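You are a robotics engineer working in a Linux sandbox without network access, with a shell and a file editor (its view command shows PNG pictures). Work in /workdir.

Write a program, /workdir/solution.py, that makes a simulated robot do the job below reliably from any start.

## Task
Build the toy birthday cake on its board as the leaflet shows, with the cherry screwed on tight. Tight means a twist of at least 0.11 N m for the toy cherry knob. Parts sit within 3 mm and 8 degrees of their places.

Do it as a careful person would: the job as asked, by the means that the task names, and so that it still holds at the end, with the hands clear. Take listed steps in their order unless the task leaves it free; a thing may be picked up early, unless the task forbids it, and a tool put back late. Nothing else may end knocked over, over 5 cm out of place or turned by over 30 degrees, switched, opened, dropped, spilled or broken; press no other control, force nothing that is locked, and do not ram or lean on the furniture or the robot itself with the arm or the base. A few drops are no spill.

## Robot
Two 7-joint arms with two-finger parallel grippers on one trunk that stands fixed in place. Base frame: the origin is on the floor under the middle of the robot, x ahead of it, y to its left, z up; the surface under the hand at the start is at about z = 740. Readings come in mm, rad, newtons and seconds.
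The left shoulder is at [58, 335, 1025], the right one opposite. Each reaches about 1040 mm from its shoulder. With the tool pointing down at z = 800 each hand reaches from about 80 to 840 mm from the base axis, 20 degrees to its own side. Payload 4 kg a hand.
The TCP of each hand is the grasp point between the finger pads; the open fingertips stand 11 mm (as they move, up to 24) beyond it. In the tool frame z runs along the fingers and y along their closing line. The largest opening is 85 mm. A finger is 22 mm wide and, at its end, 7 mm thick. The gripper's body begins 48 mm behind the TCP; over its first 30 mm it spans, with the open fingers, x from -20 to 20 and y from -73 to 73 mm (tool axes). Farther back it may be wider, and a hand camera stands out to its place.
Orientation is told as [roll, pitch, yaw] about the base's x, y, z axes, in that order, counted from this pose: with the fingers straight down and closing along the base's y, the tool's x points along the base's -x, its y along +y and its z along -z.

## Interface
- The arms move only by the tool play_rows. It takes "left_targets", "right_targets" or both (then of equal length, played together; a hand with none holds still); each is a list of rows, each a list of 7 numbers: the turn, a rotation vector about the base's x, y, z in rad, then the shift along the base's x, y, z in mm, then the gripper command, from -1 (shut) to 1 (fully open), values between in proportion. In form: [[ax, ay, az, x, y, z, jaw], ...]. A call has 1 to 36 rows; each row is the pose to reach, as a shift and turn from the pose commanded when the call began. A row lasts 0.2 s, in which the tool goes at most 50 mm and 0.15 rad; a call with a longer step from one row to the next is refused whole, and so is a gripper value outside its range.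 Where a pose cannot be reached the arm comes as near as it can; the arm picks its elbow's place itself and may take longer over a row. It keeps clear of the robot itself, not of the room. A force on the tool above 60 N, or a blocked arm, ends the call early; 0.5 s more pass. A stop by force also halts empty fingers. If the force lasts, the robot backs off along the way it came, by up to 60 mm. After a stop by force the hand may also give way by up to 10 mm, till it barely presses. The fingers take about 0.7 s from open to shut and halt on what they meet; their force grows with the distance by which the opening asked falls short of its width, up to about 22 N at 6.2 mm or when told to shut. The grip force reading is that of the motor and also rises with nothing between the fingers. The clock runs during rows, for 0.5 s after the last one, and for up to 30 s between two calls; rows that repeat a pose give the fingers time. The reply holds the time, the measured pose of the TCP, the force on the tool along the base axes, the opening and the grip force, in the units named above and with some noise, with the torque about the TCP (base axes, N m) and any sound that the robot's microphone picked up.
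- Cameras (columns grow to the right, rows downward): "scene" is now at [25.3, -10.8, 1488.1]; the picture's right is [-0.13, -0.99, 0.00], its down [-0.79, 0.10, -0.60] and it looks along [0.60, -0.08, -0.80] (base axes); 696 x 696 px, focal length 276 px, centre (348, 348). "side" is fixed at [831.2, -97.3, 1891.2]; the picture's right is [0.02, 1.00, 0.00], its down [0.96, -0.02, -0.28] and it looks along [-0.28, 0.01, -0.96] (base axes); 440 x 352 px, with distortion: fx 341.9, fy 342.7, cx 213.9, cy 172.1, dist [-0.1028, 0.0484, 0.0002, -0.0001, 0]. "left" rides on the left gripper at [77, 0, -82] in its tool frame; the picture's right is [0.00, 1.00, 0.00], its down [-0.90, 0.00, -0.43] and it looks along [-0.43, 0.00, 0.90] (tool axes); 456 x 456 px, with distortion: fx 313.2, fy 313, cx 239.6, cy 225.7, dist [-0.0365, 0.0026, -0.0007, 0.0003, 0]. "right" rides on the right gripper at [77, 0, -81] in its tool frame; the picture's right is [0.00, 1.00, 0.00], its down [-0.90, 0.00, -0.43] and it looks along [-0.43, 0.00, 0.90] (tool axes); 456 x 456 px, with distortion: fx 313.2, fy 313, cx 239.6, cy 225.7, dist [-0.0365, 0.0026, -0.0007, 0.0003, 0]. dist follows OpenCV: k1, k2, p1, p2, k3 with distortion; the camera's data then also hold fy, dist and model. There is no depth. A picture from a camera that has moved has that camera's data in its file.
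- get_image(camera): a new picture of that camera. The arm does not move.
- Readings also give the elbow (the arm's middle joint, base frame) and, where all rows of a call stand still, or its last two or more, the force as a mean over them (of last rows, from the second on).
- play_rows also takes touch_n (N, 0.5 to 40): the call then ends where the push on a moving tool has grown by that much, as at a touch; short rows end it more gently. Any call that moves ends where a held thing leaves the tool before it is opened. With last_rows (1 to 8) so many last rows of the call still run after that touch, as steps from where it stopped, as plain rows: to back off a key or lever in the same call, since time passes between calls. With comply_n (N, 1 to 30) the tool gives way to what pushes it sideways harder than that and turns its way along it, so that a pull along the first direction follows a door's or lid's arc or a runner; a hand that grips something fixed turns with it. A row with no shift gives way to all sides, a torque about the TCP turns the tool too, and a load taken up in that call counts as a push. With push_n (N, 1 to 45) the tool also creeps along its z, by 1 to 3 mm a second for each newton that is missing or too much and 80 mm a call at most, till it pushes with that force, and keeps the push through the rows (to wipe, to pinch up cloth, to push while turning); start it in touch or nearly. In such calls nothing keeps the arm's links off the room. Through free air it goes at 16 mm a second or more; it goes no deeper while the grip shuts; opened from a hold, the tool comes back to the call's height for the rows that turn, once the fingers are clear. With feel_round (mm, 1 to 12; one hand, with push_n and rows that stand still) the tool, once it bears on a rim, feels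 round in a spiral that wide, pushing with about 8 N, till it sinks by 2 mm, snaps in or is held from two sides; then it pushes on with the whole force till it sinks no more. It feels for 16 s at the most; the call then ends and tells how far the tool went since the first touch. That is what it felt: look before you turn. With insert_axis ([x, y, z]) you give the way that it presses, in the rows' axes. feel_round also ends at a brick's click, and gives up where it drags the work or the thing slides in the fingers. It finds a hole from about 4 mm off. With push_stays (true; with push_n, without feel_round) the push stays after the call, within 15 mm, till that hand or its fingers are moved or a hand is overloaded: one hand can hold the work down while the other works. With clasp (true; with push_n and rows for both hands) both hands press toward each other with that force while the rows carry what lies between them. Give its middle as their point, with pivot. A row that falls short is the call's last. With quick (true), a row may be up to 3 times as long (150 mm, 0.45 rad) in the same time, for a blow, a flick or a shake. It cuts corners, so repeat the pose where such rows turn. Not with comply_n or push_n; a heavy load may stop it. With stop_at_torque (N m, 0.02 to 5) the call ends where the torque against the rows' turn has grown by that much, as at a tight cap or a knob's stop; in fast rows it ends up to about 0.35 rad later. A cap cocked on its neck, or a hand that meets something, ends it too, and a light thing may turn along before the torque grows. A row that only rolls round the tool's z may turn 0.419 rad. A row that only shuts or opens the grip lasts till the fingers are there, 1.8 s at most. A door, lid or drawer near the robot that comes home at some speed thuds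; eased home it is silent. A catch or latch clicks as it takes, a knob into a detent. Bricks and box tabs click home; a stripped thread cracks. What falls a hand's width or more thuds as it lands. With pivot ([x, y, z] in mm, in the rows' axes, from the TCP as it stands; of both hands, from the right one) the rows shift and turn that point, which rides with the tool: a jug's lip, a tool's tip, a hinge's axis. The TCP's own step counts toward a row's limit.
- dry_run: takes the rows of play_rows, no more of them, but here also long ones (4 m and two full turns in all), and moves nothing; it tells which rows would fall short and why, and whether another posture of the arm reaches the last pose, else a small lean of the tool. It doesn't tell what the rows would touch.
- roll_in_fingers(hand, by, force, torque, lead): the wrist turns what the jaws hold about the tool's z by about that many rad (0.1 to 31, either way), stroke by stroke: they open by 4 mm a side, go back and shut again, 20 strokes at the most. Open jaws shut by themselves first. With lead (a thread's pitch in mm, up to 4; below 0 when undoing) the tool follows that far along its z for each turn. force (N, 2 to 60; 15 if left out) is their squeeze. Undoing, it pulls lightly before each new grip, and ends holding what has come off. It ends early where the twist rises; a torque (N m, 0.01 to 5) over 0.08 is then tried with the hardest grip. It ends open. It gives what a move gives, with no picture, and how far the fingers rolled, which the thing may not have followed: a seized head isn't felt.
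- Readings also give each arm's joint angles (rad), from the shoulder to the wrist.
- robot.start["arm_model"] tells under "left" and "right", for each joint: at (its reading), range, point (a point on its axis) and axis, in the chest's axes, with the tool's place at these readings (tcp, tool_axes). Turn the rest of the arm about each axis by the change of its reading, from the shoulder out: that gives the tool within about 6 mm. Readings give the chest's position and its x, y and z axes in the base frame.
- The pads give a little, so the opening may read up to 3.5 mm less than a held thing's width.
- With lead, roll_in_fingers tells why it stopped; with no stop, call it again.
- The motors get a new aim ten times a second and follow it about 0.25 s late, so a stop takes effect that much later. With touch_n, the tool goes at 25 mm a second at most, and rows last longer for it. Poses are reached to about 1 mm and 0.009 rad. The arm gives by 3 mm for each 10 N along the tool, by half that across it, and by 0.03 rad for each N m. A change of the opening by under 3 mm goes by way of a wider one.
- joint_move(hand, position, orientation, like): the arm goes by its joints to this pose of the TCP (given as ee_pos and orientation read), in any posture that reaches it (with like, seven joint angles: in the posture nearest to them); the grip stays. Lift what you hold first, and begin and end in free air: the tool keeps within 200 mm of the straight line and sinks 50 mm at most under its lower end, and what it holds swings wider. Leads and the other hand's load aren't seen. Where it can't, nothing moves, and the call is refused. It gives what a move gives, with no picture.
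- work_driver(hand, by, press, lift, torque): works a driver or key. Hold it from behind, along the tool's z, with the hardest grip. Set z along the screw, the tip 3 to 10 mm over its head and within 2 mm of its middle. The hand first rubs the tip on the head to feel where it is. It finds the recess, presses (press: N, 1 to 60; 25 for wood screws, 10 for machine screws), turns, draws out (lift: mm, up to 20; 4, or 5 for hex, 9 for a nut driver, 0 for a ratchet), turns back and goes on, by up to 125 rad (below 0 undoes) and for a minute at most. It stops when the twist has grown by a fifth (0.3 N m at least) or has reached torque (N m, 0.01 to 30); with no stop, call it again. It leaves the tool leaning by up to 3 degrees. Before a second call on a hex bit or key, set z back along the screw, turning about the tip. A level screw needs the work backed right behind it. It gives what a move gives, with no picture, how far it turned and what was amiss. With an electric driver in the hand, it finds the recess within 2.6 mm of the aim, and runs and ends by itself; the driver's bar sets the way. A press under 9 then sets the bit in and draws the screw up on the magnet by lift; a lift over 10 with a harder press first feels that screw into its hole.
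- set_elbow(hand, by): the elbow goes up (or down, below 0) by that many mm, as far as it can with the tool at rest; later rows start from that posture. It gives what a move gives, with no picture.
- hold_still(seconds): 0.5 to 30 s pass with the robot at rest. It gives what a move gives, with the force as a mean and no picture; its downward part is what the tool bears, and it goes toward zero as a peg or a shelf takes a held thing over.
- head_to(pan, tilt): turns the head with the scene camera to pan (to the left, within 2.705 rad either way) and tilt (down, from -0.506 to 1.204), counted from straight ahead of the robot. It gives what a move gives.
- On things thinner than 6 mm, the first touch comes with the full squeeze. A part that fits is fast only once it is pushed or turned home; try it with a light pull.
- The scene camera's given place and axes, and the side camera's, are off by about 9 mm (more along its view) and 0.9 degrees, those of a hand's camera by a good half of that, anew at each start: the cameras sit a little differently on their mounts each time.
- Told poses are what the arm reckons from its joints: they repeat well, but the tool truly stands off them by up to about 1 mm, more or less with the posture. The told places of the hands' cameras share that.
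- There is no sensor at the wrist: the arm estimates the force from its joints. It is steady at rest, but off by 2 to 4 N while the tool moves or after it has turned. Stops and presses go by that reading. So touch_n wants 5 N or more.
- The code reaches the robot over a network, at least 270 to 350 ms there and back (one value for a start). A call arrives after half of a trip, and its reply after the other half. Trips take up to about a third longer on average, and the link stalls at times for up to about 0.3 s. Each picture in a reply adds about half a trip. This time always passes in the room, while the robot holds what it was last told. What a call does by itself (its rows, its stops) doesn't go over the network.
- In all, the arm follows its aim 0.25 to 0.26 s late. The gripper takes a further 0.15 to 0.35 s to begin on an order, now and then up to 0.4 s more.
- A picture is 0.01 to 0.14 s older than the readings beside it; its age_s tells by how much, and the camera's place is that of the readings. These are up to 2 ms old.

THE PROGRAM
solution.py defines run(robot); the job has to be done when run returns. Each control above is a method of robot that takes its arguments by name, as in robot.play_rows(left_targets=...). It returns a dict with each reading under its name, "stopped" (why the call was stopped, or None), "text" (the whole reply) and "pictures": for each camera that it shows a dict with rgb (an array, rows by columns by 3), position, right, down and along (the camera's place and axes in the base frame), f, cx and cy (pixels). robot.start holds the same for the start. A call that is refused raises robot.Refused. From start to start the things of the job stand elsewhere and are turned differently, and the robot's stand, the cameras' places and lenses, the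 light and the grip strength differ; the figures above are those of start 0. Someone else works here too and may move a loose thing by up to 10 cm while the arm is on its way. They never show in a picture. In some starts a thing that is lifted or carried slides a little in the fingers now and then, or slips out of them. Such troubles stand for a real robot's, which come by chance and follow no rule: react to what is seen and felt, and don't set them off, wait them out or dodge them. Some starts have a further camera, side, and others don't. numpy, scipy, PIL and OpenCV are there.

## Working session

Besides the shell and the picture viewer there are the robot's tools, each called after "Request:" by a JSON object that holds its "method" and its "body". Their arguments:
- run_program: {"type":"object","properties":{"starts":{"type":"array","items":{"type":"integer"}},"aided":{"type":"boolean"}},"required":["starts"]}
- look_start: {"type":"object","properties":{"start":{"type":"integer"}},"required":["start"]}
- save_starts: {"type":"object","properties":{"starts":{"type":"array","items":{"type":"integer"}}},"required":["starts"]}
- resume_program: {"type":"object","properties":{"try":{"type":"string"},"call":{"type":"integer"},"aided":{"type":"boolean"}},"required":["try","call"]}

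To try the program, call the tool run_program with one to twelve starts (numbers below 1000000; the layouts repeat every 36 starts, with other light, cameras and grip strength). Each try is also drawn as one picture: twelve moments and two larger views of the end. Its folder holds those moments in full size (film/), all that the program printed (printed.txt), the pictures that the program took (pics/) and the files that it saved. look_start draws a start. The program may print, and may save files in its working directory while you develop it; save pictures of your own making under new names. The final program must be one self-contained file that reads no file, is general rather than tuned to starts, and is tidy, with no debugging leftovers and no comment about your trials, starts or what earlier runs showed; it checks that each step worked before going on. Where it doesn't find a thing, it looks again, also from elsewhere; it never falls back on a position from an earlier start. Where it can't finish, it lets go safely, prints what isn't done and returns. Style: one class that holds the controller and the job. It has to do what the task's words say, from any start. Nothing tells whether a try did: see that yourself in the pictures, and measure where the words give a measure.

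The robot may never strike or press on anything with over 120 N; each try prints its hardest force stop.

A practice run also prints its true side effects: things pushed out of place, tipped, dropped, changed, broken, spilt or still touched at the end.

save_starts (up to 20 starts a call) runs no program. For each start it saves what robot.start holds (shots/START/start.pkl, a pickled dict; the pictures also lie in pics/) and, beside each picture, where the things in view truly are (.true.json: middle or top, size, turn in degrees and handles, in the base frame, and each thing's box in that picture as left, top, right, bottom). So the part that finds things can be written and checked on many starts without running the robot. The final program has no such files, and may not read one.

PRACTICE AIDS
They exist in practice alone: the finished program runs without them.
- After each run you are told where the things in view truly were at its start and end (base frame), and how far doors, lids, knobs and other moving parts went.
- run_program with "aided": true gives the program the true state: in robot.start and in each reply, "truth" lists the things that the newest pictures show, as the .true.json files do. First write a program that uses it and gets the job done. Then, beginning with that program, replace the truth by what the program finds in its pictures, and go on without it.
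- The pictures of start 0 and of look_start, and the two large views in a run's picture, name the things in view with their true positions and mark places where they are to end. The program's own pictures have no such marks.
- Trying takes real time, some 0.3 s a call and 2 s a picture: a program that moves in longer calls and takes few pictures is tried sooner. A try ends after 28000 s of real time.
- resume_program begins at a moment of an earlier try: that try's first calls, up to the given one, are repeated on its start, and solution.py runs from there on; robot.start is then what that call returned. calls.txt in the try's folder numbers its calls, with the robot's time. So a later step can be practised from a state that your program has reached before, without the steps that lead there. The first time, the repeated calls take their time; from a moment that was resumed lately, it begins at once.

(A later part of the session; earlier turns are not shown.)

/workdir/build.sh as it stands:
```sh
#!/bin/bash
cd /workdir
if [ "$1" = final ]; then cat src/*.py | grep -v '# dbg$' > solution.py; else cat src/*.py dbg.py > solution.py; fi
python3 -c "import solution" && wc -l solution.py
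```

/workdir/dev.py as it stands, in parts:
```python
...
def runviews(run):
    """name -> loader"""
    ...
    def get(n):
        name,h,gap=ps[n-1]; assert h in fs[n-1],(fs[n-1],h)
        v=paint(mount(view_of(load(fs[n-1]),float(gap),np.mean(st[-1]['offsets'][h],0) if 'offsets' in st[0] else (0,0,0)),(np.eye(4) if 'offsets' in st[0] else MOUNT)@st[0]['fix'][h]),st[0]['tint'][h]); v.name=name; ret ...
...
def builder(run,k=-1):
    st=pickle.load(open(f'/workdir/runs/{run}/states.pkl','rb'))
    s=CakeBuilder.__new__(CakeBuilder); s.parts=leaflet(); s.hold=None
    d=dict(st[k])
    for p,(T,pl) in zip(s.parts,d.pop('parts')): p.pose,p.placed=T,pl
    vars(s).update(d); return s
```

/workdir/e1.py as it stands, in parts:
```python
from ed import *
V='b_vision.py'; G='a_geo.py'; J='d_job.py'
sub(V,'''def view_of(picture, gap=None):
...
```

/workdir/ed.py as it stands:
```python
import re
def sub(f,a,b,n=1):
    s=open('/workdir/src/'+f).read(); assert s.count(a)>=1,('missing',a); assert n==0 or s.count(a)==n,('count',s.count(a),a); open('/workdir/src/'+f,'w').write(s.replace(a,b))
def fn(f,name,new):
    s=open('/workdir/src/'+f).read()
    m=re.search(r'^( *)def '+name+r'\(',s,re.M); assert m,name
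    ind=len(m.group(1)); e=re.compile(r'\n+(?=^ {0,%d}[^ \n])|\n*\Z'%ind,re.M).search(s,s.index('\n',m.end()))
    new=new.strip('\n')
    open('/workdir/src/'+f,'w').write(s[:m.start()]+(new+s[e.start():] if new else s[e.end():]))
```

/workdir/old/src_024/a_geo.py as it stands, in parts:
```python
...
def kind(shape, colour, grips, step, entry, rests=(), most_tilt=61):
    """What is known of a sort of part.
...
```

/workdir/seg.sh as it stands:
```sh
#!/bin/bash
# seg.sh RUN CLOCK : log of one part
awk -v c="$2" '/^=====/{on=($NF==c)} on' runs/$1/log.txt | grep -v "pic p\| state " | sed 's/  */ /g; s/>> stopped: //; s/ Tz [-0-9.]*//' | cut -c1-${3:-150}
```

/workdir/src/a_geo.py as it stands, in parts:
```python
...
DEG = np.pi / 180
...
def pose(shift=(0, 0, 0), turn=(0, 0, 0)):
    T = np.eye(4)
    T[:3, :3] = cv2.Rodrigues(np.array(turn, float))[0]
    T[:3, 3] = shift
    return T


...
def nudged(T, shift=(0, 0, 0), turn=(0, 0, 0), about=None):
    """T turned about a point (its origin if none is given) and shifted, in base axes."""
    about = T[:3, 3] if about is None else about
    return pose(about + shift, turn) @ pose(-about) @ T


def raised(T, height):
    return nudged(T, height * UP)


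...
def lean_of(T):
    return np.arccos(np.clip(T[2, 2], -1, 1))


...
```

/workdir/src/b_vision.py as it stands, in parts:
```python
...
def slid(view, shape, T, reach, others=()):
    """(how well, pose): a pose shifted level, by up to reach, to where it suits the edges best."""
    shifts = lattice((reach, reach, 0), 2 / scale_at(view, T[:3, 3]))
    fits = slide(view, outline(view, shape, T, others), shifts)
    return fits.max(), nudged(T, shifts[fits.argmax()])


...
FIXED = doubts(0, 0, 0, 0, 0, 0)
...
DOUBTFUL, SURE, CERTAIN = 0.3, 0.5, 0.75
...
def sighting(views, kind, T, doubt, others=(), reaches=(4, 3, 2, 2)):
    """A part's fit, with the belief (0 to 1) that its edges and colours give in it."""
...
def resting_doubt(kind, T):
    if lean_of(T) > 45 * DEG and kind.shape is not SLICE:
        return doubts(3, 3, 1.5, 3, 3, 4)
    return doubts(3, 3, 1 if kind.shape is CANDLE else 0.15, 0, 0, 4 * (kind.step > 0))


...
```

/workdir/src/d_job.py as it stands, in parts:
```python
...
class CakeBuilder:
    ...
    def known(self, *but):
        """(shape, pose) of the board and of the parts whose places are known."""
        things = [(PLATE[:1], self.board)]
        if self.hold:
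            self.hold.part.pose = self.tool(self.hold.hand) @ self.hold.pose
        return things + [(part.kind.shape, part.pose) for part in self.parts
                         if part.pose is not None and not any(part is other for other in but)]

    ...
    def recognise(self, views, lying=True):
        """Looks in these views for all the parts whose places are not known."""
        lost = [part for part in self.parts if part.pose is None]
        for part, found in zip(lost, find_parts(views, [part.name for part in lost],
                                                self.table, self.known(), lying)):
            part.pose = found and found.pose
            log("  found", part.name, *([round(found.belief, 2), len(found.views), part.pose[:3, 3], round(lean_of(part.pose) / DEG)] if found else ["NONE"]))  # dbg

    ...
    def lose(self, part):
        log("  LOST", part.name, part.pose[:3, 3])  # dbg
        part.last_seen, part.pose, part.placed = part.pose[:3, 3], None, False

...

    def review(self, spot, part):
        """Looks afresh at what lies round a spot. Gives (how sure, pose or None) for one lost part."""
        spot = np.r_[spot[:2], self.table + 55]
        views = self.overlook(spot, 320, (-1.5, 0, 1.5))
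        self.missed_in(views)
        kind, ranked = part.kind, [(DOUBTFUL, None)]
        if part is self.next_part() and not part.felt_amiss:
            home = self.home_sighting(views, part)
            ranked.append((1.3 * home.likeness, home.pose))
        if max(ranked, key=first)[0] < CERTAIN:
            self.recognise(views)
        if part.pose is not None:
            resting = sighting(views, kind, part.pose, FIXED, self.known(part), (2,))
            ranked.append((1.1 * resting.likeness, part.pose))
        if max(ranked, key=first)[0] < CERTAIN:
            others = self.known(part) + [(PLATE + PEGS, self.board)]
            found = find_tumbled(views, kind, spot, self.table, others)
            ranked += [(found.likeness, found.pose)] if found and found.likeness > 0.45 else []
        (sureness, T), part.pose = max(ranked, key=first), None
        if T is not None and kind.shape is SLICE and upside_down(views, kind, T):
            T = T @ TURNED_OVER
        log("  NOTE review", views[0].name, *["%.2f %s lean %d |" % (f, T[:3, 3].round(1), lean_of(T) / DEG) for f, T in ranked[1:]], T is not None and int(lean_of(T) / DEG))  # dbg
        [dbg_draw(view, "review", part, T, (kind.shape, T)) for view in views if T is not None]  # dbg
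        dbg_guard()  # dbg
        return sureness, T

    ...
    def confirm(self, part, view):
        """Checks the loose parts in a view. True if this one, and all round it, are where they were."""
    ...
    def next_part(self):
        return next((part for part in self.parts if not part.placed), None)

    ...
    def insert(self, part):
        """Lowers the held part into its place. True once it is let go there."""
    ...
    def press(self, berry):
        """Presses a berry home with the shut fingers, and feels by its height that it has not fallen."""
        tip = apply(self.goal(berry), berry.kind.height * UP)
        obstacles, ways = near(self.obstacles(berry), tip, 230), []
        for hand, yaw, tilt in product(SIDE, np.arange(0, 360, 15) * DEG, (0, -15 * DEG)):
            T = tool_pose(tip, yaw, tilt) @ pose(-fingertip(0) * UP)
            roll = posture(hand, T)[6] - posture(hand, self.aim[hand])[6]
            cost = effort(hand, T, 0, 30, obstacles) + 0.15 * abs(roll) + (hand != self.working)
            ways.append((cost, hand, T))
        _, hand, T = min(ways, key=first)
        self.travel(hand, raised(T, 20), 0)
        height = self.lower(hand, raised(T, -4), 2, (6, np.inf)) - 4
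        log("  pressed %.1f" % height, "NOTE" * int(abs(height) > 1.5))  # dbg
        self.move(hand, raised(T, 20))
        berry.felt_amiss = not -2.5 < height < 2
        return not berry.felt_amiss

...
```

View /workdir/v/a.png

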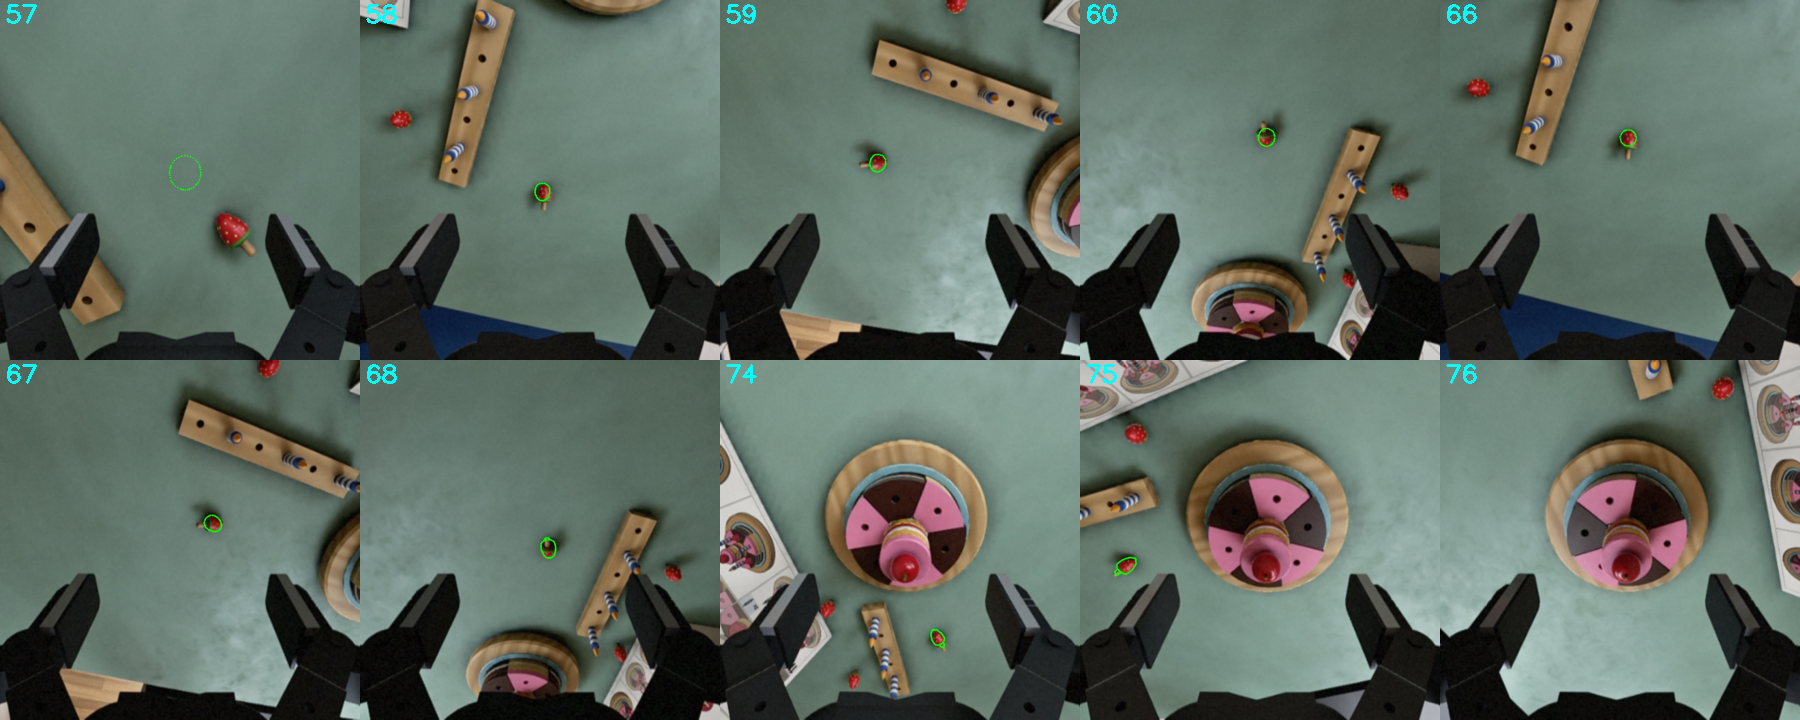

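```bash
cd /workdir; cat > /tmp/e.py <<'EOF'
import sys; sys.path.insert(0,'/workdir')
from ed import *
sub('d_job.py','''            self.recognise(views)
        if part.pose is not None:
            resting = sighting(views, kind, part.pose, FIXED, self.known(part), (2,))
            ranked.append((1.1 * resting.likeness, part.pose))
''','''            ranked.append(self.on_table(views, part, 1.1))
''')
sub('d_job.py','''        (sureness, T), part.pose = max(ranked, key=first), None
''','''        if max(ranked, key=first)[0] < CERTAIN - 0.1:
            # The views disagree about a part that still rolls, so the newest is asked alone.
            ranked.append(self.on_table(views[-1:], part, 0.85))
        sureness, T = max(ranked, key=first)
''')
sub('d_job.py','''    def review(self, spot, part):
''','''    def on_table(self, views, part, trust):
        """(how sure, pose or None) of a lost part, taken to rest on the table."""
        self.recognise(views)
        T, part.pose = part.pose, None
        if T is None:
            return 0, None
        return trust * sighting(views, part.kind, T, FIXED, self.known(), (2,)).likeness, T

    def review(self, spot, part):
''')
sub('d_job.py','''        others = self.known(part)
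        found = max((sighting([view], part.kind, T, resting_doubt(part.kind, T), others, (5, 4, 3, 2, 2))
                     for T in (part.pose, slid(view, part.kind.shape, part.pose, 10, others)[1])),
                    key=support_of)
''','''        kind, others = part.kind, self.known(part)
        guesses = [part.pose] + [slid(view, kind.shape, part.pose, reach, others)[1]
                                 for reach in ((10, 35) if lean_of(part.pose) > 45 * DEG else (10,))]
        found = max((sighting([view], kind, T, resting_doubt(kind, T), others, (5, 4, 3, 2, 2))
                     for T in guesses), key=support_of)
''')
sub('d_job.py','''raised(T, -4), 2, (6, np.inf)) - 4''','''raised(T, -5), 2, (7, np.inf)) - 5''')
sub('d_job.py','not -2.5 < height < 2','not -3.5 < height < 2')
EOF
python3 /tmp/e.py; cat > t2.py <<'EOF'
from dev import *
import dev
for n in('dbg_draw','dbg_guard','dbg_state'): setattr(dev,n,lambda *a:None)
dev.log=print
run='027_start70'; get,st=runviews(run)
k=[i for i,d in enumerate(st) if abs(d['clock']-887.6)<.1][0]
for n0 in(58,66,80):
    s=builder(run,k); part=s.next_part(); s.lose(part)
    s.overlook=lambda *a:[get(n0+i) for i in range(3)]
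    t=time.time(); r=s.review(part.last_seen if n0<80 else np.array([480,0,760.]),part); print('->',r[0],time.time()-t)
    if n0==66: T=r[1]
s=builder(run,k); part=s.next_part(); part.pose=nudged(T,(0,-20,0)); part.reviewed=True
print(s.confirm(part,get(77)),part.pose[:3,3])
EOF
OMP_NUM_THREADS=1 python3 t2.py
```

```text
  LOST berry [600.08 463.81 739.52]
  found berry 0.47 3 [581.62 530.94 755.78] 101
  found berry 0.55 1 [585.23 524.75 754.18] 104
  NOTE review p58 0.00 [665.8 176.5 791.5] lean 0 | 0.52 [581.6 530.9 755.8] lean 100 | 0.52 [583.7 522.3 742.9] lean 52 | 0.47 [585.2 524.8 754.2] lean 103 | 52
-> 0.5171244487656456 3.2355804443359375
  LOST berry [600.08 463.81 739.52]
  found berry 0.4 3 [594.7  477.03 755.06] 100
  found berry 0.46 1 [599.39 469.76 754.18] 104
  NOTE review p66 0.00 [665.7 176.6 791.5] lean 0 | 0.44 [594.7 477.  755.1] lean 100 | 0.49 [608.1 453.2 735.5] lean 11 | 0.39 [599.4 469.8 754.2] lean 103 | 11
-> 0.48548835053042444 3.6393535137176514
  LOST berry [600.08 463.81 739.52]
  found berry 0.6 3 [466.06 -23.77 754.97] 103
  NOTE review p80 0.00 [665.7 176.6 791.5] lean 0 | 0.66 [466.1 -23.8 755. ] lean 103 | 0.68 [465.9 -24.8 759.4] lean 111 | 111
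-> 0.682374375343304 2.9944653511047363
  confirm p77 sup 0.12 bel 0.00 seen 1.00 [5.25 5.54 0.  ]
  LOST berry [608.14 433.25 735.53]Traceback (most recent call last):
  File "/workdir/t2.py", line 13, in <module>
    print(s.confirm(part,get(77)),part.pose[:3,3])
                                  ~~~~~~~~~^^^^^^
TypeError: 'NoneType' object is not subscriptable
```

```bash
cd /workdir; for d in runs/01[789]* runs/02*; do [ -f $d/log.txt ] && awk -v d=${d:5} '/^=====/{p=$2} /NOTE review/&&(p=="candle"||p=="berry"||p=="cherry"){l=$0; gsub(/  NOTE review /,"",l); gsub(/\[ *[-0-9.]+ +[-0-9.]+ +/,"z",l); gsub(/\] lean/,"",l); print d,p,l}' $d/log.txt; done | cut -c1-120 | tail -42
```

```text
019_start6 cherry p44 0.17 z870.2 0 | False
019_start6 cherry p52 0.00 z863.4 0 | 0.92 z758.3 109 | 109
020_start6 cherry p2 0.20 z870.  0 | 0.83 z823.9 125 | 125
020_start6 cherry p10 0.00 z863.2 0 | 0.87 z758.8 110 | 110
020_start6 berry p20 0.05 z791.2 0 | 0.52 z784.6 8 | 8
020_start6 berry p33 0.00 z791.2 0 | 0.76 z771.8 12 | 12
020_start6 berry p41 0.02 z791.3 0 | 0.80 z754.4 100 | 100
020_start6 berry p49 0.00 z791.2 0 | 0.75 z804.4 0 | 0
020_start6 candle p56 0.00 z791.3 0 | 0.98 z745.8 89 | 89
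020_start6 candle p65 0.00 z791.4 0 | 0.75 z805.9 0 | 0
020_start6 candle p72 0.00 z791.5 0 | 0.80 z776.7 89 | 89
021_start10 berry p68 0.88 z791.8 0 | 0
021_start11 berry p63 0.69 z791.7 0 | 0.81 z793.8 3 | 3
021_start12 berry p63 0.06 z791.4 0 | 0.74 z739.9 0 | 0.73 z739.1 2 | 0
021_start12 berry p69 0.67 z791.4 0 | 0.72 z793.  3 | 3
021_start12 berry p75 0.69 z791.4 0 | 0.76 z790.7 5 | 5
021_start14 berry p67 0.00 z791.7 0 | 0.84 z739.9 0 | 0
021_start14 berry p76 0.69 z791.7 0 | 0.73 z791.7 7 | 7
021_start7 berry p68 0.83 z791.1 0 | 0
022_start16 berry p3 0.79 z810.8 75 | 75
023_start18 cherry p107 0.16 z870.8 0 | False
023_start18 cherry p120 0.16 z870.8 0 | False
023_start26 berry p72 0.07 z791.9 0 | 0.69 z755.3 102 | 0.74 z759.3 110 | 110
024_start22 berry p81 0.02 z792.2 0 | 0.64 z754.9 101 | 101
024_start22 berry p89 0.00 z792.2 0 | 0.60 z755.3 99 | 99
024_start22 berry p97 0.00 z792.2 0 | 0.75 z754.9 100 | 100
026_start47 berry p58 0.00 z791.7 0 | 0.66 z754.3 101 | 101
027_start65 candle p78 0.68 z792.  0 | 0.56 z791.1 0 | 0
027_start70 berry p58 0.00 z791.5 0 | 0.53 z739.5 0 | 0.51 z743.  52 | 0
027_start70 berry p66 0.00 z791.5 0 | 0.43 z739.5 0 | 0.50 z734.5 17 | 17
027_start70 berry p74 0.07 z791.5 0 | 0.64 z754.7 99 | 99
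027_start70 berry p80 0.00 z791.5 0 | 0.65 z755.  103 | 0.67 z758.7 110 | 110
```

```bash
cd /workdir; python3 - <<'EOF'
from ed import *
sub('d_job.py','self.on_table(views[-1:], part, 0.85)','self.on_table(views[-1:], part, 1.2)')
EOF
OMP_NUM_THREADS=1 python3 t2.py 2>&1 | tail -12 | cut -c1-200; sed -i 's/(0,-20,0)/(12,-35,0)/' t2.py;  OMP_NUM_THREADS=1 python3 t2.py 2>&1 | tail -2; ./seg.sh 027_start65 1200.7 | grep seated | cut -c1-170; grep -h seated runs/026_start53/log.txt | head -3 | cut -c1-170; cat drops.off
```

```text
-> 0.550143373877625 3.578794479370117
  LOST berry [600.08 463.81 739.52]
  found berry 0.6 3 [466.06 -23.77 754.97] 103
  NOTE review p80 0.00 [665.7 176.6 791.5] lean 0 | 0.66 [466.1 -23.8 755. ] lean 103 | 0.68 [465.9 -24.8 759.4] lean 111 | 111
-> 0.682374375343304 3.106776475906372
  confirm p77 sup 0.44 bel 0.02 seen 1.00 [ 30.52 -34.28   0.52]
  LOST berry [599.39 449.76 754.18]
Traceback (most recent call last):
  File "/workdir/t2.py", line 13, in <module>
    print(s.confirm(part,get(77)),part.pose[:3,3])
                                  ~~~~~~~~~^^^^^^
TypeError: 'NoneType' object is not subscriptable
  confirm p77 sup 0.59 bel 0.40 seen 1.00 [  5.95 -35.07   0.44]
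True [617.33 399.7  754.62]
 seated p77 sup 0.64 bel 0.40 seen 1.00 [-0.4 0.4 0. ] lean 0.0 | sup 0.77 bel 0.49 seen 0.82 [-0.6 -0.1 -0.1] lean 0.6 |
  seated p19 sup 0.84 bel 0.74 seen 0.86 [-0.1  0.1 -0. ] lean 0.0 | sup 0.84 bel 0.74 seen 0.86 [-0.2  0.2 -0.2] lean 0.1 |
  seated p26 sup 0.87 bel 0.43 seen 0.84 [ 0.  -0.1 -0. ] lean 0.0 | sup 0.81 bel 0.40 seen 1.00 [0.4 0.  0.2] lean 0.6 |
  seated p32 sup 0.88 bel 0.43 seen 0.86 [-0.3  0.1  0. ] lean 0.0 | sup 0.77 bel 0.37 seen 1.00 [0.1 0.2 0.8] lean 0.3 |
{"p": [1, 1, 1, 1, 1, 1, 1, 1, 1, 1, 1, 1, 1, 1, 1, 1, 1, 1, 1], "r": [0, 130]}
```

```bash
cd /workdir; echo '{"p": [0.08,0.08,0.08,0.1,0.1,0.1,0.2,0.1,0.1,0.1,0.1,0.1,0.35,0.25,0.25,0.25,0.2,0.2,0.2], "r": [20, 280]}' > drops.json; ./build.sh
```

```text
1836 solution.py
```

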